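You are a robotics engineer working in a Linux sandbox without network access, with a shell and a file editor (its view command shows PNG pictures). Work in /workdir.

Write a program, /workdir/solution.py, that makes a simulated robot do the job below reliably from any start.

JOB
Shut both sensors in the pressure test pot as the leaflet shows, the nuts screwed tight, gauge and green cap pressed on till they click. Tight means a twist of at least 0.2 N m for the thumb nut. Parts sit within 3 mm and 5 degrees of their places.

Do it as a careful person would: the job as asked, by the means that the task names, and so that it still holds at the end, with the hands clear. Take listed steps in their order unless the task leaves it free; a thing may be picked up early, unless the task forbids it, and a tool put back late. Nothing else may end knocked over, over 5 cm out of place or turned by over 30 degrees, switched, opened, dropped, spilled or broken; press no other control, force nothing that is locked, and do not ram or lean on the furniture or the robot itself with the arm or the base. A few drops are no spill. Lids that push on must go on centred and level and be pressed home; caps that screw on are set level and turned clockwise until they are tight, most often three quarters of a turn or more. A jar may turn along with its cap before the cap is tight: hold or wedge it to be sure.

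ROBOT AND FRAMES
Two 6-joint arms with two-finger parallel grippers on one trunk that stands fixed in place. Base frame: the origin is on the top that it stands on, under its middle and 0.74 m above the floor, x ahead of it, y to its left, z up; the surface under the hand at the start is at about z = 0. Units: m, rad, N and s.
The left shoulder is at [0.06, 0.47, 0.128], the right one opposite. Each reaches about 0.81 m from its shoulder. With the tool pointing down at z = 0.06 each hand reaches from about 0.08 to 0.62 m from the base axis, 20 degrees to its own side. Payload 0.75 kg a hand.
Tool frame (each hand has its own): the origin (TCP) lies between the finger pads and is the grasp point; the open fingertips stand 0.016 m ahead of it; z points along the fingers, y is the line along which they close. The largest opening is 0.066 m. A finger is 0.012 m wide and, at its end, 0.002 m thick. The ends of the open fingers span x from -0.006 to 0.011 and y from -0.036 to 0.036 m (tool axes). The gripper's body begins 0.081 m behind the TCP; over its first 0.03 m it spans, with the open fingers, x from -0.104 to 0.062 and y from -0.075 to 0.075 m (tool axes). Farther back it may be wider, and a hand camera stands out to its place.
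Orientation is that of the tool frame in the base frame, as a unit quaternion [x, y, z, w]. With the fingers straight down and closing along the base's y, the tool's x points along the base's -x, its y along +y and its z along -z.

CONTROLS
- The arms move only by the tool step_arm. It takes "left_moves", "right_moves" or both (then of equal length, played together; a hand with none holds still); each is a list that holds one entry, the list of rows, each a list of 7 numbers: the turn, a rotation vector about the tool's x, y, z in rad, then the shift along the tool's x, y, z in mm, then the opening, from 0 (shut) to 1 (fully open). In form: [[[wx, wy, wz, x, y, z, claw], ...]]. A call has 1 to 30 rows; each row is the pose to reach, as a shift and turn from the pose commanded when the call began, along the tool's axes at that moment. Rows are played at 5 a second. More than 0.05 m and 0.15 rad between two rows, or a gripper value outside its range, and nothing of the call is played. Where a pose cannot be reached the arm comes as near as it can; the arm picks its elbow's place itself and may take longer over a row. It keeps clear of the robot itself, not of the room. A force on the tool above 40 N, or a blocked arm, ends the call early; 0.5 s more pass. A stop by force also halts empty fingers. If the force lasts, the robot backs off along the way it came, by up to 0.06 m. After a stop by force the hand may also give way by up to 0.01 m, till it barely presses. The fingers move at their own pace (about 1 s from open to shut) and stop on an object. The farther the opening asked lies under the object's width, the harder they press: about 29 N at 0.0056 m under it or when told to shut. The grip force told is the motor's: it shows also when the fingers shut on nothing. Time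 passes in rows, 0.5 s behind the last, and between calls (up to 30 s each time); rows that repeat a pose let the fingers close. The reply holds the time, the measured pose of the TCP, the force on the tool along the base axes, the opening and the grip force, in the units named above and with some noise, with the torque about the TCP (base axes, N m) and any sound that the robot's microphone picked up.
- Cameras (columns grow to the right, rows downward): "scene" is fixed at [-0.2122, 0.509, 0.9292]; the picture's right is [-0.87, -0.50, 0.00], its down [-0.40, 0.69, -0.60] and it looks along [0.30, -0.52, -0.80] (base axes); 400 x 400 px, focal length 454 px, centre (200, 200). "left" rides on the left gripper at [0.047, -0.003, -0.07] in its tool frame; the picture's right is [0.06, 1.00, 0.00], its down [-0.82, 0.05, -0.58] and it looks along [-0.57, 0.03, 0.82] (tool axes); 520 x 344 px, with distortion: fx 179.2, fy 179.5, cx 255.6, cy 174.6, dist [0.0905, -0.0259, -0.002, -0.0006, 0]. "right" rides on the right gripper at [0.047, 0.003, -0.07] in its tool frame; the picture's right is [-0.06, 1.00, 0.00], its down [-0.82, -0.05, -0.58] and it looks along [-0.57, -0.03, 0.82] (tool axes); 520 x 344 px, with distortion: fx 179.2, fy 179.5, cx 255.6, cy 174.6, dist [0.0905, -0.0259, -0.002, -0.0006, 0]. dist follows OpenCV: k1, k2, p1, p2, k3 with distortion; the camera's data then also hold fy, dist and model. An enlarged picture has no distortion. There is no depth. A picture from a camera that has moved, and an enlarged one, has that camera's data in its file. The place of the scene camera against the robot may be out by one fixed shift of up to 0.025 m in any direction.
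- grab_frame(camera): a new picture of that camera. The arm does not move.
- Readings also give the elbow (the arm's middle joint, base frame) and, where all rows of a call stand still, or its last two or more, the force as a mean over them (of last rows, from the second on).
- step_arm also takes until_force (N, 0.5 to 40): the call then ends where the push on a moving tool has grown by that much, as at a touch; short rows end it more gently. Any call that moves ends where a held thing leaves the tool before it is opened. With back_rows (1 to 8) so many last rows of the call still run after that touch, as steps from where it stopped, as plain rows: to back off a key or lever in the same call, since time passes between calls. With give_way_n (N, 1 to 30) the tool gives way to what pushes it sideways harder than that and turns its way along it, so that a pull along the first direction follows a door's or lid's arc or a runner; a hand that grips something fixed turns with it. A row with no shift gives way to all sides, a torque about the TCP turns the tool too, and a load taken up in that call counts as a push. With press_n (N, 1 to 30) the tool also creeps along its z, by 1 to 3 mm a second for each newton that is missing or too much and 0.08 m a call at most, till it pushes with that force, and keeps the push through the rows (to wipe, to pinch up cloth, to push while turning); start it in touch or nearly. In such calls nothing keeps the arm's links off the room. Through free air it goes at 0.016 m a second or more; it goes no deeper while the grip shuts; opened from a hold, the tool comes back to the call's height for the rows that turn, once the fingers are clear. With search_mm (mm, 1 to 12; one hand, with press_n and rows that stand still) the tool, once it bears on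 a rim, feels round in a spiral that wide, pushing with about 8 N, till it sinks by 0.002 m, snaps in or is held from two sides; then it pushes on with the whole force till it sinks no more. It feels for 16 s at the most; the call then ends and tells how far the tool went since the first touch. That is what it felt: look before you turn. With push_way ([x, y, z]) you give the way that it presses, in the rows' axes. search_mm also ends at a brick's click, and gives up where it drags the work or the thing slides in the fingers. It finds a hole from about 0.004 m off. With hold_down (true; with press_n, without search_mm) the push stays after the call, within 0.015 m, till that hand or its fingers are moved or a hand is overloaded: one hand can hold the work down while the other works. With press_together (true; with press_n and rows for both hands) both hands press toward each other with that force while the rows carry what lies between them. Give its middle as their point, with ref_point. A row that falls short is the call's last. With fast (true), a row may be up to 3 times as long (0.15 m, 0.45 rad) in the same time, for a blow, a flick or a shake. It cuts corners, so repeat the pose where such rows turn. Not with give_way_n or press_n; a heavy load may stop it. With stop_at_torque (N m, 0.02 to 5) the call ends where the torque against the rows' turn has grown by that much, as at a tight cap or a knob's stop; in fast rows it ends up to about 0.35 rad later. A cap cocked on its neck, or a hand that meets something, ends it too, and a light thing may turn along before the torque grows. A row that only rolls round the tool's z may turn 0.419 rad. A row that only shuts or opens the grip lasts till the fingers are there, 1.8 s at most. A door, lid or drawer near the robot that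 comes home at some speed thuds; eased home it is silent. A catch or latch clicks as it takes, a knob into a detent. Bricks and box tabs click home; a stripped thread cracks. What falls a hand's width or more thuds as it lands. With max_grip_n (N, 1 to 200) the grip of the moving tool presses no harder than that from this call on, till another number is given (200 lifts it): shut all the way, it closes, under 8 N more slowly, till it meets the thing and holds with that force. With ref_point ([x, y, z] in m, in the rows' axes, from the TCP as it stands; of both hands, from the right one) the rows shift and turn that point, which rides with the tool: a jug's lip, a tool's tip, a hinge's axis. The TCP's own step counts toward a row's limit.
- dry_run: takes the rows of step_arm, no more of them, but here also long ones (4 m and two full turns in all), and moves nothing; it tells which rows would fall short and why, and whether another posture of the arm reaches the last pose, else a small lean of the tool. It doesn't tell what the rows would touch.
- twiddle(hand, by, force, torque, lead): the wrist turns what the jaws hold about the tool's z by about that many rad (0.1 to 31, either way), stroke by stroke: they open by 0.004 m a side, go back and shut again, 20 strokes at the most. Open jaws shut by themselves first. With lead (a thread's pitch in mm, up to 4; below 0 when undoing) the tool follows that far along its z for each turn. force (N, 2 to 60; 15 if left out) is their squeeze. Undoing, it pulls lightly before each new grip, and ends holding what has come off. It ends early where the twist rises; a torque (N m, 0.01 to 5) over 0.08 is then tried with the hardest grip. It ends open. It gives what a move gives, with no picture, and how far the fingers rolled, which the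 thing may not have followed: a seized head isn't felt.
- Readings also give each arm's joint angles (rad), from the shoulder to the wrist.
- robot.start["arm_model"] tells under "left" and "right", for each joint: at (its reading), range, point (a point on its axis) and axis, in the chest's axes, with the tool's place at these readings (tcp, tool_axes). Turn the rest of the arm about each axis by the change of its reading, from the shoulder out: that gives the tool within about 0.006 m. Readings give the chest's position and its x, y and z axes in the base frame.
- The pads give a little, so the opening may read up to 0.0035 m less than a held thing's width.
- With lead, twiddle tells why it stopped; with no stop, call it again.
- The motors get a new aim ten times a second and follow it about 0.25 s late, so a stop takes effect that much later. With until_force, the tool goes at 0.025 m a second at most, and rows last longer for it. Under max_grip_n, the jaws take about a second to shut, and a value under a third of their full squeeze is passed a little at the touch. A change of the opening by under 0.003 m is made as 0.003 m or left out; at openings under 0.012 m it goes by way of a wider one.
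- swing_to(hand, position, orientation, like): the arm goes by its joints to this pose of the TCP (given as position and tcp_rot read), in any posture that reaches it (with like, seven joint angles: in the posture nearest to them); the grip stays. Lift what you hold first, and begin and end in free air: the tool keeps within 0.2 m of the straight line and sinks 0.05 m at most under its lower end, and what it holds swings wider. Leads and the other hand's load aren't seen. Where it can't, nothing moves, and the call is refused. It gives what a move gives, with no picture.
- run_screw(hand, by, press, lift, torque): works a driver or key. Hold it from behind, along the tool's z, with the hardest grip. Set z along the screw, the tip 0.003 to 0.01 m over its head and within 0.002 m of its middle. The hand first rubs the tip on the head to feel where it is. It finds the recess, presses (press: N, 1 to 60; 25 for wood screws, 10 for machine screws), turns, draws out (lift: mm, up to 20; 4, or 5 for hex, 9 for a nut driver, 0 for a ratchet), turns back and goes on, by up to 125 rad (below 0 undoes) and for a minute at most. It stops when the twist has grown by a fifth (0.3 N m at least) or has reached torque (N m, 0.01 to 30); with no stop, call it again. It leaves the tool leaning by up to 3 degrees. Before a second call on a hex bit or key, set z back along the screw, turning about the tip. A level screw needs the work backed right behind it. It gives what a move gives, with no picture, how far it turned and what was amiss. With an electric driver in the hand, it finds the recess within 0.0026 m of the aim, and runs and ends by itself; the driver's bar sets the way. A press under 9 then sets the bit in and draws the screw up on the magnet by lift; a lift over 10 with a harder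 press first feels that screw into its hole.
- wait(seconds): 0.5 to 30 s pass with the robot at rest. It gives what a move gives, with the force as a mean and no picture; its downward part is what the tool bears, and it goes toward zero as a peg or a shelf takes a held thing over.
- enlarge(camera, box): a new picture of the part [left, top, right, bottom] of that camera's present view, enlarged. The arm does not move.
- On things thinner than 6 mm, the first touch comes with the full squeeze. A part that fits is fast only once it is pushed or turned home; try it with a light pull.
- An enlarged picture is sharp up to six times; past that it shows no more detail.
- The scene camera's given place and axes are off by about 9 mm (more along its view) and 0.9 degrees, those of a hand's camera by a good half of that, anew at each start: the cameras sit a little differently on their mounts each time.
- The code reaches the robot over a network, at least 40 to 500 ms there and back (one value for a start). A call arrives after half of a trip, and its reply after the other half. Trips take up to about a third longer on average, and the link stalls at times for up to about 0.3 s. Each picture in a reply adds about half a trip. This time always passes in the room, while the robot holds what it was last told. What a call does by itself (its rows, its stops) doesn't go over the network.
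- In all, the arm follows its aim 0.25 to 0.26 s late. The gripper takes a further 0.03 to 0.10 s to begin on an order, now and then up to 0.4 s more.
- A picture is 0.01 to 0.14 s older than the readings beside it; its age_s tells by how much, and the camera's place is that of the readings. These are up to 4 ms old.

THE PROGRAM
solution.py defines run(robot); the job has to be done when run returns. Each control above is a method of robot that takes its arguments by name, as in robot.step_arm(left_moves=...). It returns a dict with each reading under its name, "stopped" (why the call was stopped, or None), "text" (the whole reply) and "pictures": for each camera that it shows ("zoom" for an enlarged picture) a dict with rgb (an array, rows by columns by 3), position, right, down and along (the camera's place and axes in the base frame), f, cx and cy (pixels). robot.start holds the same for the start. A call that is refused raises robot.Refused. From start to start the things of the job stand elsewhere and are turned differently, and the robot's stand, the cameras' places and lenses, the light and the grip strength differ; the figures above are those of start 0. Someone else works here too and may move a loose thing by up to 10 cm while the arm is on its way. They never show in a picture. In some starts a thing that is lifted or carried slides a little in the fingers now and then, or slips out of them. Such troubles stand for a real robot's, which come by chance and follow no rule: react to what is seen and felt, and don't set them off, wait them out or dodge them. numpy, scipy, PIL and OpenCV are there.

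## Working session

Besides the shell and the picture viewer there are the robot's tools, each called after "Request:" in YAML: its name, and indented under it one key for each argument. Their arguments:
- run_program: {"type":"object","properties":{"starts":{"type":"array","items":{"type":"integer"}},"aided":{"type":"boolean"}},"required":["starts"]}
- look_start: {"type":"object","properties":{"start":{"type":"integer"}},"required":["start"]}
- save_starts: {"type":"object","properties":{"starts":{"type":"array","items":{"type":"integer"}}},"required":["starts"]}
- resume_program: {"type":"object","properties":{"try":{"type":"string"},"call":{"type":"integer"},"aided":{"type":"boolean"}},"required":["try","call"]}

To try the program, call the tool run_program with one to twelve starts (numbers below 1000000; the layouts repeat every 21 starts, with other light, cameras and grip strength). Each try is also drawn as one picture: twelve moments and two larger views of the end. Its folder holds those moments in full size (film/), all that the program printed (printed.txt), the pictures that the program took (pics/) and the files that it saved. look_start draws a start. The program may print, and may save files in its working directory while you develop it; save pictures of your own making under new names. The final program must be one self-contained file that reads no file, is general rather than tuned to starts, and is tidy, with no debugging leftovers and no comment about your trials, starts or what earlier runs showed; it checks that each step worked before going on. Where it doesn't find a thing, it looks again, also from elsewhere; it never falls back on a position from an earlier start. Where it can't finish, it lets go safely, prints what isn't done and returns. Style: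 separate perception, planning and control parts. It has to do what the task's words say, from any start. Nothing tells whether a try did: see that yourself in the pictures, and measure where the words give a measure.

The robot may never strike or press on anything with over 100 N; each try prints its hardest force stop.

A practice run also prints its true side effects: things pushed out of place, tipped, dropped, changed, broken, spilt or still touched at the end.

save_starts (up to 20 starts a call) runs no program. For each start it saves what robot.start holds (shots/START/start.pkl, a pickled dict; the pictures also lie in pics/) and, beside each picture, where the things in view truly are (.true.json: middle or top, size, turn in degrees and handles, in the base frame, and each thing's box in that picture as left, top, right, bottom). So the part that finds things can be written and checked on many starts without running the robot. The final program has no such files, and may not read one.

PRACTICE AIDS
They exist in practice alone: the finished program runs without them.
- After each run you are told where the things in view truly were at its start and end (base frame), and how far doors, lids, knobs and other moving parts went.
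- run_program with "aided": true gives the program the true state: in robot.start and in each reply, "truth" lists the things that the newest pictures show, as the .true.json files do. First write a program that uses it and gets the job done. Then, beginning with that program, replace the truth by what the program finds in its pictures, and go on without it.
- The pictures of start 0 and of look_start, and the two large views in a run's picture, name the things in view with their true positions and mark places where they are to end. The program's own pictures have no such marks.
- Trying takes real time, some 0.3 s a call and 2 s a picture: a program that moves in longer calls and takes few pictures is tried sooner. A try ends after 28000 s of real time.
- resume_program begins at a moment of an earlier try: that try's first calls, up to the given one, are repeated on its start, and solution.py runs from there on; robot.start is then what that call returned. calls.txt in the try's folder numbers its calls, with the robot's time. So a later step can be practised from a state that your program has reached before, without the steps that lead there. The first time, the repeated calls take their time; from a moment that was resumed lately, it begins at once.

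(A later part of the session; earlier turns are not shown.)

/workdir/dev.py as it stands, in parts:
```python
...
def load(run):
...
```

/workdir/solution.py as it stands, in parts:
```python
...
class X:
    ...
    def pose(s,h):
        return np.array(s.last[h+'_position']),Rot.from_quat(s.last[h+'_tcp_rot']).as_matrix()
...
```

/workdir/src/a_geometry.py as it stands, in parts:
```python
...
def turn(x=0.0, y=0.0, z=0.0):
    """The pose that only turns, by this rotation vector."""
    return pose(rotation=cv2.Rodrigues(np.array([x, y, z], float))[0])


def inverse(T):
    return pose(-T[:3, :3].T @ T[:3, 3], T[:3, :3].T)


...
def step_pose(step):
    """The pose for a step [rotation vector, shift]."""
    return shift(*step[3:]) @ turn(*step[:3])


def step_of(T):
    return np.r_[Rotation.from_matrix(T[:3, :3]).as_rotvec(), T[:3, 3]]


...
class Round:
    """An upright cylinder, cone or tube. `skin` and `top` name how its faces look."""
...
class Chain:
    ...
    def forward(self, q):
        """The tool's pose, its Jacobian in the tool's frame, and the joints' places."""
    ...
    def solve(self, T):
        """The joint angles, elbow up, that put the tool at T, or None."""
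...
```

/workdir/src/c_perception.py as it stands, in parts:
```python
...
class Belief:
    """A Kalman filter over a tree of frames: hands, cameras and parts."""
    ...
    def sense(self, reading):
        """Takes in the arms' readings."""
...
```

```bash
cd /workdir
cat > e6.py <<'E'
import pickle
def run(robot):
    B=Belief(robot.start); rec=[]
    C={h:B.chains[h].forward(B.joints[h])[0] for h in HANDS}; Q=dict(B.joints)
    def note(r,tag):
        B.sense(r); rec.append(dict(tag=tag,t=r['t'],qc=dict(Q),q=dict(B.joints),r={k:v for k,v in r.items() if k!='pictures'}))
    def jmove(qs,tag,n=1,hold=0):
        kw={}
        for h in HANDS:
            Ts=[B.chains[h].forward(Q[h]+(qs[h]-Q[h])*k/n)[0] for k in list(range(1,n+1))+[n]*hold]
            kw[h+'_moves']=[[[float(a) for a in step_of(inverse(C[h])@T)]+[1.0] for T in Ts]]; C[h]=Ts[-1]; Q[h]=qs[h]
        note(robot.step_arm(**kw),tag)
    def wait(t): note(robot.wait(seconds=t),'w')
    dn=lambda yaw: turn(z=yaw*DEG)[:3,:3]@np.diag([-1.,1,-1])
    q0={'left':B.chains['left'].solve(pose((200,20,190),dn(-110))),'right':B.chains['right'].solve(pose((230,-290,170),dn(60)))}
    jmove(q0,'arrive',25,1); wait(2)
    amp=np.array([8,32,20,8,12,8])*1e-3
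    for a in list(np.arange(0.2,1.01,.2))+list(np.arange(.8,-1.01,-.2))+list(np.arange(-.8,1.01,.2)):
        jmove({h:q0[h]+a*amp for h in HANDS},'stair'); wait(2)
    q={h:q0[h]+amp for h in HANDS}
    for d in [1]*10+[2]*8+[4]*6+[8]*4:
        q={h:q[h]+d*1e-3 for h in HANDS}; jmove(q,'up%d'%d)
    q={h:q[h]-2*amp for h in HANDS}; jmove(q,'rev')
    for d in [1]*10+[2]*8+[4]*6+[8]*4:
        q={h:q[h]-d*1e-3 for h in HANDS}; jmove(q,'dn%d'%d)
    for i in range(8): wait(.5 if i<4 else 3)
    pickle.dump(rec,open('rec.pkl','wb'))
E
cat src/*.py e6.py > solution.py
```

```text
(no output)
```

Request:
run_program:
  starts: [0,1]
  aided: true

```text
start 0: the program ran to its end; ended at 187 s after 117 calls; force stops 0; side effects: none; picture: runs/009_start0/film.png
truly, at the start (base frame, m): test pot base middle [0.195, -0.022, 0.065], turned -90.0 degrees; lower seal middle [0.031, 0.144, 0.012], turned -80.0 degrees; sensor cradle middle [-0.01, 0.258, 0.01], turned -88.0 degrees; finished sensor middle [0.041, -0.19, 0.038], turned -68.0 degrees; finished sensor middle [0.072, -0.177, 0.038], turned -68.0 degrees; clear barrel middle [0.189, 0.306, 0.045], turned -89.0 degrees; upper seal middle [0.254, 0.171, 0.004], turned -85.0 degrees; pot lid middle [0.273, -0.213, 0.018], turned -80.0 degrees; thumb nut middle [0.216, -0.366, 0.008], turned -96.0 degrees; thumb nut middle [0.164, -0.373, 0.008], turned -81.0 degrees; thumb nut middle [0.292, -0.349, 0.008], turned -85.0 degrees; pressure gauge middle [0.085, -0.254, 0.027], turned -68.0 degrees; safety goggles middle [0.6, 0.54, 0.037], turned -76.0 degrees; sensor holder middle [0.068, -0.212, 0.008], turned -68.0 degrees; leaflet middle [0.499, -0.048, 0.133], turned -98.0 degrees
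truly, at the end (base frame, m): test pot base middle [0.194, -0.018, 0.065], turned -87.0 degrees; lower seal middle [0.031, 0.144, 0.012], turned -80.0 degrees; sensor cradle middle [-0.01, 0.258, 0.01], turned -88.0 degrees; finished sensor middle [0.041, -0.19, 0.038], turned -68.0 degrees; finished sensor middle [0.072, -0.177, 0.038], turned -68.0 degrees; clear barrel middle [0.189, 0.306, 0.045], turned -89.0 degrees; upper seal middle [0.254, 0.171, 0.004], turned -85.0 degrees; pot lid middle [0.273, -0.213, 0.018], turned -80.0 degrees; thumb nut middle [0.216, -0.366, 0.008], turned -96.0 degrees; thumb nut middle [0.164, -0.373, 0.008], turned -81.0 degrees; thumb nut middle [0.292, -0.349, 0.008], turned -85.0 degrees; pressure gauge middle [0.085, -0.254, 0.027], turned -68.0 degrees; sensor holder middle [0.068, -0.212, 0.008], turned -68.0 degrees; seal rest middle [0.031, 0.144, 0.005], turned -80.0 degrees; leaflet middle [0.499, -0.048, 0.133], turned -98.0 degrees

start 1: the program ran to its end; ended at 157 s after 117 calls; force stops 0; side effects: none; picture: runs/009_start1/film.png
truly, at the start (base frame, m): test pot base middle [0.245, 0.006, 0.065], turned -83.0 degrees; lower seal middle [0.053, 0.201, 0.012], turned -75.0 degrees; sensor cradle middle [0.075, 0.338, 0.01], turned -101.0 degrees; finished sensor middle [0.042, -0.1, 0.038], turned -93.0 degrees; finished sensor middle [0.076, -0.101, 0.038], turned -93.0 degrees; clear barrel middle [0.21, 0.342, 0.045], turned -108.0 degrees; upper seal middle [0.263, 0.182, 0.004], turned -71.0 degrees; pot lid middle [0.204, -0.187, 0.018], turned -97.0 degrees; thumb nut middle [0.137, -0.305, 0.008], turned -90.0 degrees; thumb nut middle [0.318, -0.346, 0.008],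 turned -89.0 degrees; thumb nut middle [0.362, -0.225, 0.008], turned -57.0 degrees; pressure gauge middle [0.056, -0.177, 0.027], turned -93.0 degrees; inlet cap middle [0.19, -0.373, 0.007], turned -116.0 degrees; leaflet middle [0.524, 0.061, 0.133], turned -105.0 degrees; sensor holder middle [0.058, -0.131, 0.008], turned -93.0 degrees; seal rest middle [0.053, 0.201, 0.005], turned -75.0 degrees
truly, at the end (base frame, m): test pot base middle [0.245, 0.006, 0.065], turned -83.0 degrees; lower seal middle [0.053, 0.201, 0.012], turned -75.0 degrees; sensor cradle middle [0.075, 0.338, 0.01], turned -101.0 degrees; finished sensor middle [0.042, -0.1, 0.038], turned -93.0 degrees; finished sensor middle [0.076, -0.101, 0.038], turned -93.0 degrees; clear barrel middle [0.21, 0.342, 0.045], turned -108.0 degrees; upper seal middle [0.263, 0.182, 0.004], turned -71.0 degrees; pot lid middle [0.204, -0.187, 0.018], turned -97.0 degrees; thumb nut middle [0.137, -0.305, 0.008], turned -90.0 degrees; thumb nut middle [0.318, -0.346, 0.008], turned -89.0 degrees; thumb nut middle [0.362, -0.225, 0.008], turned -57.0 degrees; pressure gauge middle [0.056, -0.177, 0.027], turned -93.0 degrees; inlet cap middle [0.19, -0.373, 0.007], turned -116.0 degrees; sensor holder middle [0.058, -0.131, 0.008], turned -93.0 degrees; seal rest middle [0.053, 0.201, 0.005], turned -75.0 degrees; leaflet middle [0.524, 0.061, 0.133], turned -105.0 degrees
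```

```bash
cd /workdir && cat > t5.py <<'E'
from lab import *
np.set_printoptions(precision=1,suppress=True,linewidth=170,formatter={'float':lambda x:f'{x:5.1f}'})
rec=pickle.load(open('runs/009_start1/rec.pkl','rb')); h=sys.argv[1]
for i,(r0,r) in enumerate(zip(rec,rec[1:])):
    if r['tag']=='stair':
        w=rec[i+2]; print('stair',(r['q'][h]-r0['q'][h])*1000,'creep',(w['q'][h]-r['q'][h])*1000,'lag',(w['q'][h]-w['qc'][h])*1000,round(r['t']-r0['t'],2))
    elif r0['tag']!='stair' and (i<80 or i>105): print(r['tag'].ljust(5),(r['q'][h]-r0['q'][h])*1000,'lag',(r['q'][h]-r['qc'][h])*1000,np.array(r['r'][h+'_contact_force']))
E
python3 t5.py left
```

```text
w     [  0.6  -1.8   2.8  -0.5  -1.6   0.2] lag [ -2.1  20.5  -0.6   0.0   1.7   2.6] [  4.0 -11.6   2.6]
stair [  1.2  -1.1   5.1   0.5  -2.4  -2.0] creep [  0.4  -1.5   1.7   0.2  -0.5   0.1] lag [ -2.1  11.6   2.1  -0.9  -3.6  -0.9] 0.8
stair [  5.4   0.2   5.1  -3.4   1.6   4.8] creep [  0.2  -1.3   1.7   0.8  -0.5   0.1] lag [  1.9   4.0   5.0  -5.1  -5.0   2.3] 0.9
stair [ -0.1   0.2   2.5   2.5   0.8  -0.0] creep [  0.7  -0.5   1.6  -0.4  -0.3  -0.3] lag [  0.9  -2.7   5.0  -4.7  -6.9   0.4] 0.8
stair [  3.6   0.4   1.5   0.5   7.0   2.5] creep [  0.6  -0.1   1.2  -0.2  -0.1   0.2] lag [  3.4  -8.8   3.7  -5.9  -2.5   1.5] 0.9
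stair [  0.1   0.3   4.9   3.1  -0.7   0.1] creep [  0.4   0.9  -0.9  -1.2   1.9  -0.7] lag [  2.4 -14.0   3.7  -5.6  -3.6  -0.8] 0.9
stair [ -0.2   0.2  -0.3  -3.4   1.4  -0.1] creep [ -1.2  -0.6   0.3   1.4  -1.0  -1.7] lag [  2.6  -8.0   7.7  -6.0  -0.9  -1.0] 0.8
stair [ -1.7   0.4  -4.2   0.7  -1.8  -1.9] creep [ -0.1   0.0  -1.8  -0.2   0.1  -0.0] lag [  2.3  -1.1   5.7  -4.0  -0.2  -1.4] 0.7
stair [ -0.3  -0.1  -0.6   0.3  -3.2  -0.1] creep [ -0.1  -1.0   0.1  -0.4  -1.0  -0.0] lag [  3.5   4.2   9.1  -2.6  -2.1   0.1] 0.8
stair [ -1.3  -0.5  -0.5  -0.2  -4.6  -1.1] creep [ -0.4  -0.5  -1.5   0.2   0.4  -0.1] lag [  3.4   9.6  11.1  -0.9  -3.8   0.5] 0.8
stair [ -1.7  -0.5  -4.9   0.3   1.6  -1.9] creep [ -0.3  -1.4  -1.4  -0.3  -0.2  -0.1] lag [  2.9  14.1   8.7   0.6   0.0   0.1] 0.8
stair [ -1.7   0.1  -0.3  -2.0  -3.7  -1.9] creep [ -1.2  -1.9  -1.3   0.5  -0.4   0.1] lag [  1.6  18.7  11.0   0.8  -1.7  -0.1] 0.8
stair [ -0.3  -2.3  -5.5  -1.5   0.3  -0.8] creep [ -0.5  -2.2  -1.8  -2.5  -0.7  -0.2] lag [  2.4  20.6   7.7  -1.6   0.3   0.5] 0.8
stair [  0.4  -3.4  -4.6  -0.2  -1.8   0.1] creep [ -1.1  -1.7  -2.3  -0.2   0.9  -0.3] lag [  3.2  21.9   4.8  -0.5   1.9   1.9] 0.8
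stair [ -2.0  -1.6  -8.3  -1.2   0.9  -2.0] creep [ -0.4  -5.3  -1.5  -0.4   0.8   0.2] lag [  2.4  21.3  -1.0  -0.4   5.9   1.6] 0.8
stair [ -0.2  -3.7   0.2  -0.0  -1.8  -0.1] creep [ -0.9  -1.5  -1.0   0.3  -0.2  -0.3] lag [  2.9  22.5   2.2   1.5   6.4   2.9] 0.7
stair [  0.4  -0.6  -0.1  -1.3  -0.9   0.6] creep [ -0.2  -0.9   0.0   0.1  -0.3  -1.5] lag [  1.4  14.7  -1.8  -1.4   2.8   0.4] 0.8
stair [ -0.6  -0.6   1.0  -1.5   1.5   1.2] creep [  0.4  -0.7   0.4  -0.1   0.2   0.1] lag [ -0.4   7.0  -4.5  -4.6   2.1   0.2] 0.7
stair [  0.8  -0.3   2.1   2.2  -0.3  -0.2] creep [ -0.5   0.3   3.2   0.7  -0.7  -0.5] lag [ -1.7   0.5  -3.2  -3.3  -1.2  -2.2] 0.8
stair [  3.9  -0.7   1.3  -0.1   4.4   2.6] creep [  1.0   0.2   0.6  -1.6   0.2   0.3] lag [  1.6  -6.3  -5.4  -6.6   1.0  -0.9] 0.8
stair [  0.9   0.5   9.9   2.0  -2.7   1.0] creep [ -0.1  -0.4   2.2   3.5   0.6  -0.0] lag [  0.7 -12.6   2.7  -2.7  -3.5  -1.5] 0.8
stair [  0.5   1.6  -0.6  -0.0   2.8   0.1] creep [  0.3   0.5   0.7  -0.4   1.4  -0.4] lag [ -0.1 -16.9  -1.2  -4.7  -1.7  -3.4] 0.8
stair [  1.1   6.6   3.9   0.7   3.1   1.7] creep [  0.5   1.3  -0.4  -0.4   1.5   0.1] lag [ -0.1 -15.4  -1.6  -6.1   0.5  -3.1] 0.8
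stair [  3.7  -0.4  10.5  -0.6  -3.5   1.7] creep [ -0.2   1.0   1.4   0.7  -0.4  -0.0] lag [  1.9 -21.2   6.2  -7.5  -5.9  -3.1] 1.0
stair [  1.3   9.6  -0.5  -0.6   5.8   0.7] creep [  1.2   1.7   0.1   0.6   1.5   0.7] lag [  2.7 -16.3   1.8  -9.2  -1.0  -3.2] 0.7
stair [  0.3   2.4   2.7   5.4   0.2   7.2] creep [  0.2   3.3  -0.4  -0.1   1.9   0.1] lag [  1.6 -17.0   0.1  -5.5  -1.3   2.4] 1.0
up1   [  2.0   0.8   2.4  -0.2   0.2   0.1] lag [  2.6 -17.2   1.5  -6.7  -2.1   1.5] [  2.2  -2.1   3.7]
up1   [  0.5   0.4   1.5   0.2  -0.5   0.1] lag [  2.0 -17.8   2.0  -7.5  -3.6   0.6] [  0.1  -1.4   3.1]
up1   [ -0.1   0.3   1.0   5.2   2.1  -0.0] lag [  0.9 -18.5   2.0  -3.4  -2.5  -0.4] [ -0.4   0.3   2.2]
up1   [  0.0  -0.1   1.9   0.0  -0.4   0.0] lag [ -0.1 -19.6   2.9  -4.3  -3.9  -1.4] [  1.2  -2.6   3.8]
up1   [  0.0   0.2   5.1  -0.4  -2.2   0.0] lag [ -1.1 -20.5   7.0  -5.7  -7.1  -2.4] [  0.7  -2.4   3.6]
up1   [  1.9   5.5   0.5  -0.2   5.9   1.5] lag [ -0.2 -16.0   6.5  -6.9  -2.2  -1.9] [ -2.3   6.5  -0.9]
up1   [  0.9   0.3  -0.1  -0.2  -0.3   0.3] lag [ -0.3 -16.7   5.3  -8.1  -3.4  -2.6] [ -0.7   4.6  -0.4]
up1   [  1.1   0.1   1.1   0.3  -1.7   1.7] lag [ -0.2 -17.5   5.5  -8.9  -6.1  -1.9] [  1.7  -1.7   3.1]
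up1   [ -0.1   0.1   1.2   3.4  -0.7  -0.1] lag [ -1.4 -18.4   5.7  -6.5  -7.8  -3.0] [  0.7  -2.1   3.4]
up1   [  1.8   2.1   0.4   0.3   5.3   2.0] lag [ -0.5 -17.3   5.1  -7.2  -3.5  -2.0] [ -0.6   5.1   0.1]
up2   [  1.2   0.2   0.3  -0.2  -0.1   1.1] lag [ -1.3 -19.1   3.3  -9.4  -5.6  -3.0] [  0.7   0.6   2.0]
up2   [  1.1   2.2   0.1   5.2   1.1   1.7] lag [ -2.2 -18.9   1.4  -6.2  -6.5  -3.2] [  0.5   3.0   0.8]
up2   [  2.4   2.4   0.1   0.3   2.6   3.0] lag [ -1.8 -18.5  -0.5  -7.9  -5.9  -2.2] [ -0.3   2.0   1.3]
up2   [  2.3   4.4   2.5   0.4   6.5   2.8] lag [ -1.5 -16.0  -0.0  -9.4  -1.4  -1.4] [  0.1   5.0  -0.4]
up2   [  3.3   1.1   1.0   0.0   0.3   3.8] lag [ -0.2 -17.0  -1.0 -11.4  -3.1   0.3] [  0.0  -1.8   3.2]
up2   [  1.0   0.8   6.8   6.7   0.5  -0.2] lag [ -1.2 -18.1   3.8  -6.7  -4.7  -1.9] [  1.2  -2.7   2.7]
up2   [  3.8   2.5   0.2   0.2   5.5   3.8] lag [  0.6 -17.6   1.9  -8.5  -1.2  -0.1] [ -1.1   5.3  -0.2]
up2   [  0.8   1.0  -0.3   5.0   0.2   1.6] lag [ -0.7 -18.6  -0.4  -5.5  -3.0  -0.5] [  0.0  -0.6   2.1]
up4   [  4.5   5.2   1.7   0.0   4.9   3.6] lag [ -0.1 -17.5  -2.7  -9.5  -2.1  -0.9] [  0.4   0.9   2.1]
up4   [  2.1   5.4   1.7   8.5   1.8   0.8] lag [ -2.0 -16.1  -5.0  -5.0  -4.3  -4.0] [  0.5   0.0   2.6]
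up4   [  4.5   5.5   2.7  -0.1   8.0   4.5] lag [ -1.5 -14.6  -6.3  -9.1  -0.3  -3.5] [ -0.3   3.2  -0.1]
up4   [  3.0   0.4   6.8   6.9  -0.0   2.9] lag [ -2.5 -18.2  -3.6  -6.1  -4.4  -4.6] [  1.4   0.2   2.0]
up4   [  6.7   3.6   4.9   2.1   1.4   7.2] lag [  0.2 -18.6  -2.6  -8.0  -6.9  -1.4] [  0.7  -0.1   2.5]
up4   [  4.7   3.4   4.8   1.5   2.2   5.9] lag [  0.9 -19.2  -1.8 -10.5  -8.7   0.5] [ -0.2   0.6   2.1]
up8   [  7.9   9.1   7.9   5.6  11.2   7.1] lag [  0.8 -18.1  -1.9 -12.9  -5.5  -0.4] [  0.2   0.2   2.8]
up8   [  7.2   8.4   4.2   8.6  12.5   6.8] lag [  0.1 -17.7  -5.7 -12.3  -0.9  -1.6] [  0.8  -1.0   1.6]
up8   [  4.7   5.5  11.6  13.5   6.2   3.2] lag [ -3.2 -20.2  -2.2  -6.8  -2.8  -6.4] [  0.4  -0.3   2.5]
up8   [  8.7   5.0  16.7   5.8   1.4  10.7] lag [ -2.5 -23.2   6.6  -9.0  -9.3  -3.7] [  0.3   1.3   1.3]
rev   [-12.1 -26.5 -22.2 -10.5 -12.9 -13.1] lag [  1.3  14.3  24.4  -3.5   1.8  -0.8] [  0.0  -1.3  -3.7]
dn8   [ -6.2 -13.4  -2.0  -7.8 -14.9  -7.7] lag [  5.0  15.7  16.0  -2.4  -0.8   3.3] [  0.7  -4.0  -1.2]
dn8   [-10.3  -5.0  -8.6  -4.2  -6.1  -9.8] lag [  2.7  18.7  15.4   1.4   1.1   1.5] [  0.1  -2.1  -4.1]
w     [ -0.3  -0.1  -2.1  -0.3   0.0  -0.1] lag [  2.4  18.6  13.3   1.1   1.2   1.4] [  0.1  -1.4  -2.3]
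w     [ -0.8  -0.4  -1.3   0.4   0.9   0.3] lag [  1.6  18.2  12.0   1.5   2.1   1.6] [  0.7  -2.4  -2.4]
w     [ -0.1  -1.1   0.1  -0.2  -0.5  -0.0] lag [  1.5  17.1  12.0   1.3   1.6   1.6] [  0.1  -2.3  -2.3]
w     [  0.3   0.4  -1.6  -0.1  -0.8   0.1] lag [  1.8  17.5  10.5   1.2   0.7   1.7] [ -0.3  -3.4  -2.1]
w     [ -0.8  -2.4  -0.7   0.5  -0.6  -0.3] lag [  1.0  15.0   9.7   1.7   0.2   1.4] [  0.2  -3.5  -1.5]
w     [ -0.7  -2.3  -1.3  -0.4   0.3  -0.2] lag [  0.3  12.7   8.4   1.3   0.4   1.2] [  1.9  -4.6  -0.5]
w     [  0.3  -1.0  -0.1  -0.2  -0.7   0.1] lag [  0.7  11.7   8.3   1.0  -0.2   1.3] [  1.2  -4.5  -0.5]
w     [  0.1  -1.0  -1.6  -6.2   0.3  -0.0] lag [  0.7  10.7   6.7  -5.2   0.1   1.3] [  2.7  -4.8  -1.0]
```

```bash
cd /workdir && cat > t5.py <<'E'
from lab import *
np.set_printoptions(precision=1,suppress=True,linewidth=170,formatter={'float':lambda x:f'{x:5.1f}'})
rec=pickle.load(open('runs/009_start1/rec.pkl','rb')); h=sys.argv[1]
B=Belief(pickle.load(open('shots/1/start.pkl','rb'))); K=B.chains[h]
for i,(r0,r) in enumerate(zip(rec,rec[1:])):
    if r['tag'] in sys.argv[2:]:
        T0,T,C0,C=[K.forward(x)[0] for x in (r0['q'][h],r['q'][h],r0['qc'][h],r['qc'][h])]
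        R=T[:3,:3]; J=K.forward(r['q'][h])[1]; tau=J.T@np.r_[R.T@r['r'][h+'_ft_torque'],R.T@r['r'][h+'_contact_force']/1000]
        s=np.array([1000]*3+[1]*3)
        print(r['tag'],'dq',(r['q'][h]-r0['q'][h])*1000,'lag',step_of(inverse(C)@T)*s,'tau',tau*10,round(r['t']-r0['t'],2))
print(step_of(inverse(C0)@C)*s); print(r['r']['text'][:900])
E
python3 t5.py right up1 up2 dn1 dn2; sed -n 60,63p runs/009_start1/calls.txt | cut -c1-400
```

```text
up1 dq [ -0.3   0.5   1.4   0.1   0.6  -0.1] lag [  9.8 -14.8   0.9  -0.2  -1.5  -2.7] tau [ -0.4  -8.7 -11.0  -0.5  -0.0   0.0] 0.7
up1 dq [  2.0   1.5   0.5   0.9   3.4   0.6] lag [  9.5 -12.5  -0.6   0.1  -1.2  -2.7] tau [ -1.9  -5.1  -0.6  -2.5   1.1  -0.3] 0.8
up1 dq [  0.1   1.6  -0.3   0.3   1.6   0.0] lag [ 10.1 -12.4  -0.8  -0.1  -1.6  -3.0] tau [  0.2  -2.3  -0.8  -0.2   0.3  -0.1] 1.0
up1 dq [  0.3  -0.1   0.4   0.3   0.1   0.1] lag [ 11.4 -14.7  -1.2  -0.3  -2.0  -3.4] tau [ -3.3  -6.4 -11.0  -3.0  -3.4   0.1] 0.7
up1 dq [  0.7   2.0   1.8   0.9  -0.1   0.8] lag [ 11.2 -14.0  -1.1  -0.3  -2.0  -2.9] tau [ -2.1  -6.8  -4.3  -2.9   0.1  -0.1] 0.8
up1 dq [  0.8   0.1   0.3   0.8   1.2   0.2] lag [ 11.7 -15.3  -1.7  -0.4  -2.2  -3.3] tau [ -0.2  -5.0  -4.3  -0.9  -1.1  -0.6] 0.8
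up1 dq [  6.3   0.7   0.3   1.3   1.1   6.0] lag [ 11.9 -16.1  -1.9  -0.8  -0.9  -3.5] tau [  0.2  -7.8 -10.2  -0.5  -2.6  -0.1] 0.8
up1 dq [  0.1   0.1   1.1   0.4   1.8  -0.0] lag [ 12.4 -16.0  -2.1  -0.5  -1.2  -3.7] tau [  0.0  -8.6 -10.2  -0.9   0.3  -0.1] 0.7
up1 dq [ -0.2   1.1  -0.5   2.1   1.4  -0.2] lag [ 11.5 -17.3  -2.0  -0.8  -1.3  -4.1] tau [ -0.4 -10.3 -13.5  -1.2  -2.8  -0.5] 0.8
up1 dq [  0.2  -0.4   1.1   0.1  -0.4   0.0] lag [ 12.8 -19.8  -2.3  -0.9  -1.7  -4.4] tau [ -1.4  -5.7  -9.3  -1.9  -3.3  -0.4] 0.8
up2 dq [  1.8   6.9   1.1   4.3   3.2   1.0] lag [  9.5 -15.2  -2.7  -1.2  -1.3  -3.6] tau [  1.5  -6.4  -2.6   1.0   1.1   0.2] 0.8
up2 dq [  1.1   0.2   3.3   0.3   2.1   0.3] lag [ 11.1 -15.3  -3.8  -0.7  -1.8  -3.6] tau [ -0.5  -8.8 -15.3  -0.9  -2.6  -0.0] 0.7
up2 dq [  1.8   1.0   1.7   2.1   0.0   8.5] lag [ 11.6 -18.6   2.9  -1.1  -1.9  -3.9] tau [ -0.4 -10.1 -14.4  -0.8  -2.6  -0.4] 0.8
up2 dq [  1.3   0.1   0.4   1.8   0.6   0.3] lag [ 12.7 -23.4   1.8  -1.6  -2.2  -4.8] tau [ -1.0  -9.2 -11.2  -1.8  -2.0  -0.6] 0.8
up2 dq [  7.3   5.7   1.7  -0.1   9.7   5.7] lag [ 13.0 -12.0  -0.0  -0.5  -1.1  -4.0] tau [  0.2  -7.6  -6.6   0.6  -0.5  -0.2] 0.7
up2 dq [  0.6   2.0   0.8   1.5  -0.7   1.1] lag [ 14.0 -15.8   0.4  -1.2  -1.7  -4.4] tau [  0.1  -6.6  -6.5  -0.0  -0.7   0.3] 0.8
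up2 dq [  1.0  -0.4   3.0   0.8   0.4  -0.3] lag [ 15.7 -18.6  -1.1  -1.1  -2.1  -4.6] tau [ -0.0  -7.7 -12.0  -0.6  -2.7  -0.5] 0.8
up2 dq [  2.9   1.0   4.0   2.8   0.1   0.4] lag [ 15.1 -19.6  -3.5  -1.0  -1.7  -4.2] tau [ -2.2  -8.8 -16.6  -2.3  -5.5  -0.2] 0.8
dn1 dq [ -2.6  -1.8  -6.2  -2.1   0.1  -3.2] lag [  5.3  29.2   7.2   3.1  -0.4   6.3] tau [  1.6   9.3  12.7   1.2   1.1   0.6] 1.0
dn1 dq [ -1.5  -0.2  -1.6  -0.2  -0.4  -3.7] lag [  4.2  29.9   5.1   3.0  -0.3   6.3] tau [  0.9   8.6  10.9  -0.7   1.3  -0.0] 0.8
dn1 dq [ -1.3  -2.8  -1.1   0.9  -5.5  -1.6] lag [  3.2  23.2   5.0   2.1  -0.1   5.9] tau [  0.2   7.2  -0.7   0.9  -4.2   0.3] 0.8
dn1 dq [  0.1  -1.2   0.0  -0.2  -0.7   0.1] lag [  2.4  24.3   5.2   2.4   0.3   6.2] tau [  1.6   8.0   9.2   1.5   0.3   0.1] 0.8
dn1 dq [ -0.5   0.6  -2.0  -0.1  -0.7  -0.2] lag [  1.4  25.0   5.6   2.1   0.6   6.2] tau [  0.6   6.7   7.9   1.7   0.3   0.7] 0.8
dn1 dq [ -1.5  -0.5  -5.6  -1.4   0.0  -0.3] lag [  2.1  22.0   6.5   1.2   0.4   5.0] tau [  0.1   8.4   7.8   0.3  -3.3  -0.2] 0.8
dn1 dq [ -0.1  -0.8  -1.0  -2.8   0.8   0.2] lag [  3.7  24.3   6.5   1.6   0.3   5.1] tau [ -1.4   7.5   2.2  -1.1  -6.3   0.0] 0.8
dn1 dq [ -2.2  -0.9  -0.3  -0.3  -0.0  -2.8] lag [  2.5  25.8   6.1   1.9   0.2   5.3] tau [ -0.3   8.4   4.4  -0.6  -2.1   0.3] 0.8
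dn1 dq [ -2.3  -0.2  -0.6   0.3  -0.1  -2.1] lag [  0.6  27.6   6.4   2.1   0.2   5.5] tau [ -0.1   8.7   5.8  -0.7  -2.4  -0.2] 0.8
dn1 dq [ -1.3   0.4  -0.4   0.5   0.0  -1.8] lag [ -1.4  30.3   6.3   2.4   0.4   6.0] tau [  2.0   9.5   8.1   1.6  -2.2   0.3] 0.7
dn2 dq [  1.1  -2.6  -0.3  -7.1  -4.9   3.1] lag [  4.3  29.7   7.5   2.4   0.1   6.5] tau [ -1.9  13.0  11.5  -2.1  -3.5  -0.3] 0.8
dn2 dq [ -0.6  -3.6  -1.7  -0.2  -3.6  -8.3] lag [  3.0  26.7  -0.0   2.1   0.8   6.2] tau [  0.5  11.3   9.3   0.9  -1.4   0.2] 0.9
dn2 dq [ -5.1  -2.8  -0.7   0.6  -3.8  -7.0] lag [  0.2  24.6  -1.6   2.1   0.6   6.4] tau [  2.3  11.1   9.9   2.4  -1.3   0.3] 0.7
dn2 dq [ -4.6   0.8  -2.1  -0.5  -0.6  -3.4] lag [ -2.4  28.2  -0.2   2.3   0.3   6.9] tau [  2.1   8.5   6.7   2.4  -2.4   0.1] 0.8
dn2 dq [  1.4  -3.5  -2.7  -6.1  -0.1   1.6] lag [  2.0  28.8  -0.8   2.6   0.4   6.5] tau [ -1.1  10.4  12.0  -1.3  -0.1  -0.2] 0.8
dn2 dq [ -0.9  -2.7  -2.8  -0.4  -3.1  -0.3] lag [  1.0  26.0  -0.0   2.1   0.9   6.1] tau [  1.1   7.8   4.7   0.7  -1.9  -0.1] 0.8
dn2 dq [ -2.6  -0.8   0.0  -5.2  -2.3  -3.0] lag [  3.5  29.4  -1.0   2.7   0.2   7.0] tau [ -0.9  10.4   7.4  -0.2  -1.7   0.2] 0.7
dn2 dq [ -2.1  -1.6  -4.3   0.0  -0.9  -2.0] lag [  1.5  28.2  -0.7   2.2   0.6   6.4] tau [  0.8  11.9   9.5   0.0  -2.1  -0.1] 0.8
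[  2.8  -5.7  -0.5  -0.7  -0.9  -1.1]
t: 156.6
left_position: [0.2068, 0.0186, 0.2042]
left_tcp_rot: [0.819, 0.574, -0.001, 0.024]
left_contact_force: [2.7, -4.8, -1.0]
left_mean force: [1.29, -4.42, -0.39]
left_ft_torque: [-0.02, 0.03, 0.0]
left_gripper_width: 0.066
left_grasp_force: 0.1
left_joint angles: [1.262, 0.377, 0.0, 1.131, -0.014, 1.587, -0.658]
left_elbow: [0.11, 0.3121, 0.3851]
right_position: [0.2354, -0.2874, 0.1808]
right_tcp_rot: [-0.5, 0.865, 0.0, 0.028]
right_contact_force: [1.1, 1.4, -1.6]
right_mean force: [1.2, 1.74, -0.81]
right_ft_torque: [0.01, 0.08, -0.01]
right_gripper_width: 0.066
right_grasp_force: 0.0
right_joint angles: [0.819, -0.37, 0.0, 2.105, -0.016, 1.356, -0.227]
right_elbow: [0.0242, -0.5089, 0.4291]
chest position: [0.0, -0.0, 0.1281]
chest axes: [[1.0, 0.0, 0.0], [0.0, 1.0, 0.0], [0.0, 0.0, 1.0]]
60 99.3 s step_arm
61 100.1 s step_arm
62 100.9 s step_arm
63 101.7 s step_arm
```

```bash
cd /workdir && cat > e7.py <<'E'
import pickle
def run(robot):
    B=Belief(robot.start); rec=[]
    C={h:B.chains[h].forward(B.joints[h])[0] for h in HANDS}
    def note(r,tag):
        B.sense(r); rec.append(dict(tag=tag,t=r['t'],C=dict(C),q=dict(B.joints),r={k:v for k,v in r.items() if k!='pictures'}))
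    def move(Ts,tag,n=1,hold=0):
        kw={}
        for h in HANDS:
            s=step_of(inverse(C[h])@Ts[h])
            kw[h+'_moves']=[[[float(a) for a in s*k/n]+[1.0] for k in list(range(1,n+1))+[n]*hold]]; C[h]=Ts[h]
        note(robot.step_arm(**kw),tag)
    dn=lambda yaw: turn(z=yaw*DEG)[:3,:3]@np.diag([-1.,1,-1])
    move({'left':pose((520,470,260),dn(0)),'right':pose((300,-470,250),dn(0))},'arrive',10,1)
    for ax,(pre,d) in enumerate([(.03,.001)]*3+[(8,.25)]*2+[(25,.25)]):
        e=np.eye(6)[ax]
        move({h:C[h]@step_pose(e*pre) for h in HANDS},'pre',2,2)
        for i in range(30): move({h:C[h]@step_pose(e*d) for h in HANDS},'ax%d'%ax,1,0 if i<20 else 3)
    pickle.dump(rec,open('rec.pkl','wb'))
E
cat src/*.py e7.py > solution.py
```

```text
(no output)
```

Request:
run_program:
  starts: [0]
  aided: true

```text
start 0: the program ran to its end; ended at 237 s after 187 calls; force stops 0; side effects: none; picture: runs/010_start0/film.png
truly, at the start (base frame, m): test pot base middle [0.195, -0.022, 0.065], turned -90.0 degrees; lower seal middle [0.031, 0.144, 0.012], turned -80.0 degrees; sensor cradle middle [-0.01, 0.258, 0.01], turned -88.0 degrees; finished sensor middle [0.041, -0.19, 0.038], turned -68.0 degrees; finished sensor middle [0.072, -0.177, 0.038], turned -68.0 degrees; clear barrel middle [0.189, 0.306, 0.045], turned -89.0 degrees; upper seal middle [0.254, 0.171, 0.004], turned -85.0 degrees; pot lid middle [0.273, -0.213, 0.018], turned -80.0 degrees; thumb nut middle [0.216, -0.366, 0.008], turned -96.0 degrees; thumb nut middle [0.164, -0.373, 0.008], turned -81.0 degrees; thumb nut middle [0.292, -0.349, 0.008], turned -85.0 degrees; pressure gauge middle [0.085, -0.254, 0.027], turned -68.0 degrees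; safety goggles middle [0.6, 0.54, 0.037], turned -76.0 degrees; sensor holder middle [0.068, -0.212, 0.008], turned -68.0 degrees; leaflet middle [0.499, -0.048, 0.133], turned -98.0 degrees
truly, at the end (base frame, m): test pot base middle [0.195, -0.022, 0.065], turned -90.0 degrees; lower seal middle [0.031, 0.144, 0.012], turned -80.0 degrees; sensor cradle middle [-0.01, 0.258, 0.01], turned -88.0 degrees; finished sensor middle [0.041, -0.19, 0.038], turned -68.0 degrees; finished sensor middle [0.072, -0.177, 0.038], turned -68.0 degrees; clear barrel middle [0.189, 0.306, 0.045], turned -89.0 degrees; upper seal middle [0.254, 0.171, 0.004], turned -85.0 degrees; pot lid middle [0.273, -0.213, 0.018], turned -80.0 degrees; thumb nut middle [0.216, -0.366, 0.008], turned -96.0 degrees; thumb nut middle [0.164, -0.373, 0.008], turned -81.0 degrees; thumb nut middle [0.292, -0.349, 0.008], turned -85.0 degrees; pressure gauge middle [0.085, -0.254, 0.027], turned -68.0 degrees; safety goggles middle [0.6, 0.54, 0.037], turned -76.0 degrees; sensor holder middle [0.068, -0.212, 0.008], turned -68.0 degrees; box of wood screws middle [0.64, -0.55, 0.026], turned -98.0 degrees
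```

```bash
cd /workdir && cat > t5.py <<'E'
from lab import *
np.set_printoptions(precision=1,suppress=True,linewidth=190,formatter={'float':lambda x:f'{x:4.1f}'})
rec=pickle.load(open('runs/010_start0/rec.pkl','rb'))
B=Belief(pickle.load(open('shots/0/start.pkl','rb')))
for h in HANDS:
  K=B.chains[h]
  for ax in range(6):
    R=[r for r in rec if r['tag']=='ax%d'%ax]
    S=np.array([step_of(inverse(R[0]['C'][h])@K.forward(r['q'][h])[0]) for r in R])*([1000]*3+[1]*3)
    print(h,'rx ry rz x y z'.split()[ax],np.diff(S[:,ax]),'others sd',np.diff(S,axis=0).std(0))
E
python3 t5.py
```

```text
left rx [ 0.0 -0.1  8.7  0.0  0.5 -0.0  0.2 -0.1 -0.1  0.0 -0.0  7.8  1.7 -0.1  0.0 -0.1  0.0  0.5 -0.1  0.1  0.0  4.6 -0.0 -0.1 -0.0 10.4 -0.0 -0.1 -0.1] others sd [ 2.8  0.5  0.3  0.2  0.2  0.5]
left ry [ 4.9 -0.1  0.0 -0.5 -0.3  0.1  0.5  0.8  0.2  0.5  6.0  0.3 -0.1 -0.3  0.3  0.4 -0.1  7.6  1.5 -0.8 -0.0  0.8  0.5 -0.6  6.2 -0.1 -0.3 -0.0 -0.0] others sd [ 0.9  2.2  0.3  0.3  0.2  0.3]
left rz [-0.2 -0.0  0.0  0.0  7.1 -0.1  0.0  0.0  0.0  0.0 -0.1 -0.0  0.6  6.3 -0.0 -0.8  0.1  3.8  3.3  0.2 -0.0 -0.2  0.0  0.2 -0.0  6.0  0.8  0.0  0.7] others sd [ 0.4  0.7  2.1  0.1  0.1  0.3]
left x [ 0.1  0.2  0.3  0.1  0.2  0.2  0.1  0.5  0.1  0.1  0.1  1.1  0.2  0.1  0.1  0.1  0.0  0.1  0.1  0.2  0.2  0.2  0.8  0.2  0.1  0.2  0.4  0.1  0.1] others sd [ 0.2  0.6  0.4  0.2  0.1  0.2]
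left y [ 0.1 -0.0  0.9  0.3  0.1 -0.0  0.3  0.1  0.1  0.1 -0.0 -0.0  0.1  0.4 -0.1  0.4  0.7  0.1  0.1  0.2  0.1  0.1  0.2 -0.1  0.2  1.1  0.1  0.9  0.1] others sd [ 0.4  0.9  0.6  0.1  0.3  0.2]
left z [-0.1 -0.2 -0.1 -0.5  0.0 -0.1 -0.0  1.3 -0.1 -0.0 -0.1 -0.1 -0.1 -0.0 -0.0  0.0 -0.0  1.3  0.2  0.3  0.0 -0.1  0.0 -0.3  0.2  0.0 -0.1 -0.1 -0.1] others sd [ 0.3  1.0  0.4  0.2  0.1  0.4]
right rx [-0.0  0.6  2.7  0.6  0.0  0.0  3.0  1.8 -0.0  0.2 -0.0  0.0  5.3  0.0 -0.2  0.0  0.3  4.8  0.0 -0.0 -0.0 -0.2  5.3 -0.5  0.1  0.2  0.4  8.8 -0.0] others sd [ 2.2  0.6  1.4  0.1  0.2  0.1]
right ry [ 0.1 -0.9  6.6 -1.4  0.6  0.3 -0.2  4.5  0.7 -0.4 -0.5  0.3 -0.4  7.9  0.5 -0.6 -0.4  0.4  3.2  0.3 -0.2  0.6 -0.9  6.4 -0.6 -0.6 -0.5  4.1 -0.8] others sd [ 0.3  2.5  0.5  0.3  0.1  0.3]
right rz [ 2.0  7.4  0.6  0.0 -0.0 -0.2 -0.2  1.0  0.3  2.0 -0.0  0.2 -0.0  7.9 -0.0 -0.3 -0.0  0.2  0.0  8.6 -0.0  0.2  0.0 -0.1  0.0 -0.6 -1.1  4.3  0.2] others sd [ 0.9  0.3  2.5  0.0  0.2  0.1]
right x [ 0.3  0.3  0.2  0.3  0.3  0.2  0.3  0.2  0.3  0.3  0.3  0.2  0.0  0.2  0.2  0.1 -0.0  0.3  0.2  0.5  0.4  0.3  0.8  0.3  0.2  0.1  0.2  0.3  0.4] others sd [ 0.2  0.8  0.2  0.2  0.1  0.2]
right y [-0.0  0.7  0.0  0.9  0.1  0.2  0.0  0.0  0.1 -0.0  1.2  0.1 -0.0  0.3 -0.0 -0.0  0.2  0.1  0.7  0.1  0.2  0.1  0.0  0.3  0.1  0.5  0.1 -0.0  0.1] others sd [ 0.4  0.4  0.6  0.1  0.3  0.1]
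right z [ 0.2  0.6  0.2  0.2  0.2  0.1  0.2  0.2  0.1  0.2  0.1  0.2  0.3  0.2  0.3  0.2  0.2  0.1  0.2  0.1  0.3  0.2  0.3  0.3  0.4  0.2  0.2  0.4  0.3] others sd [ 0.4  1.0  0.4  0.2  0.1  0.1]
```

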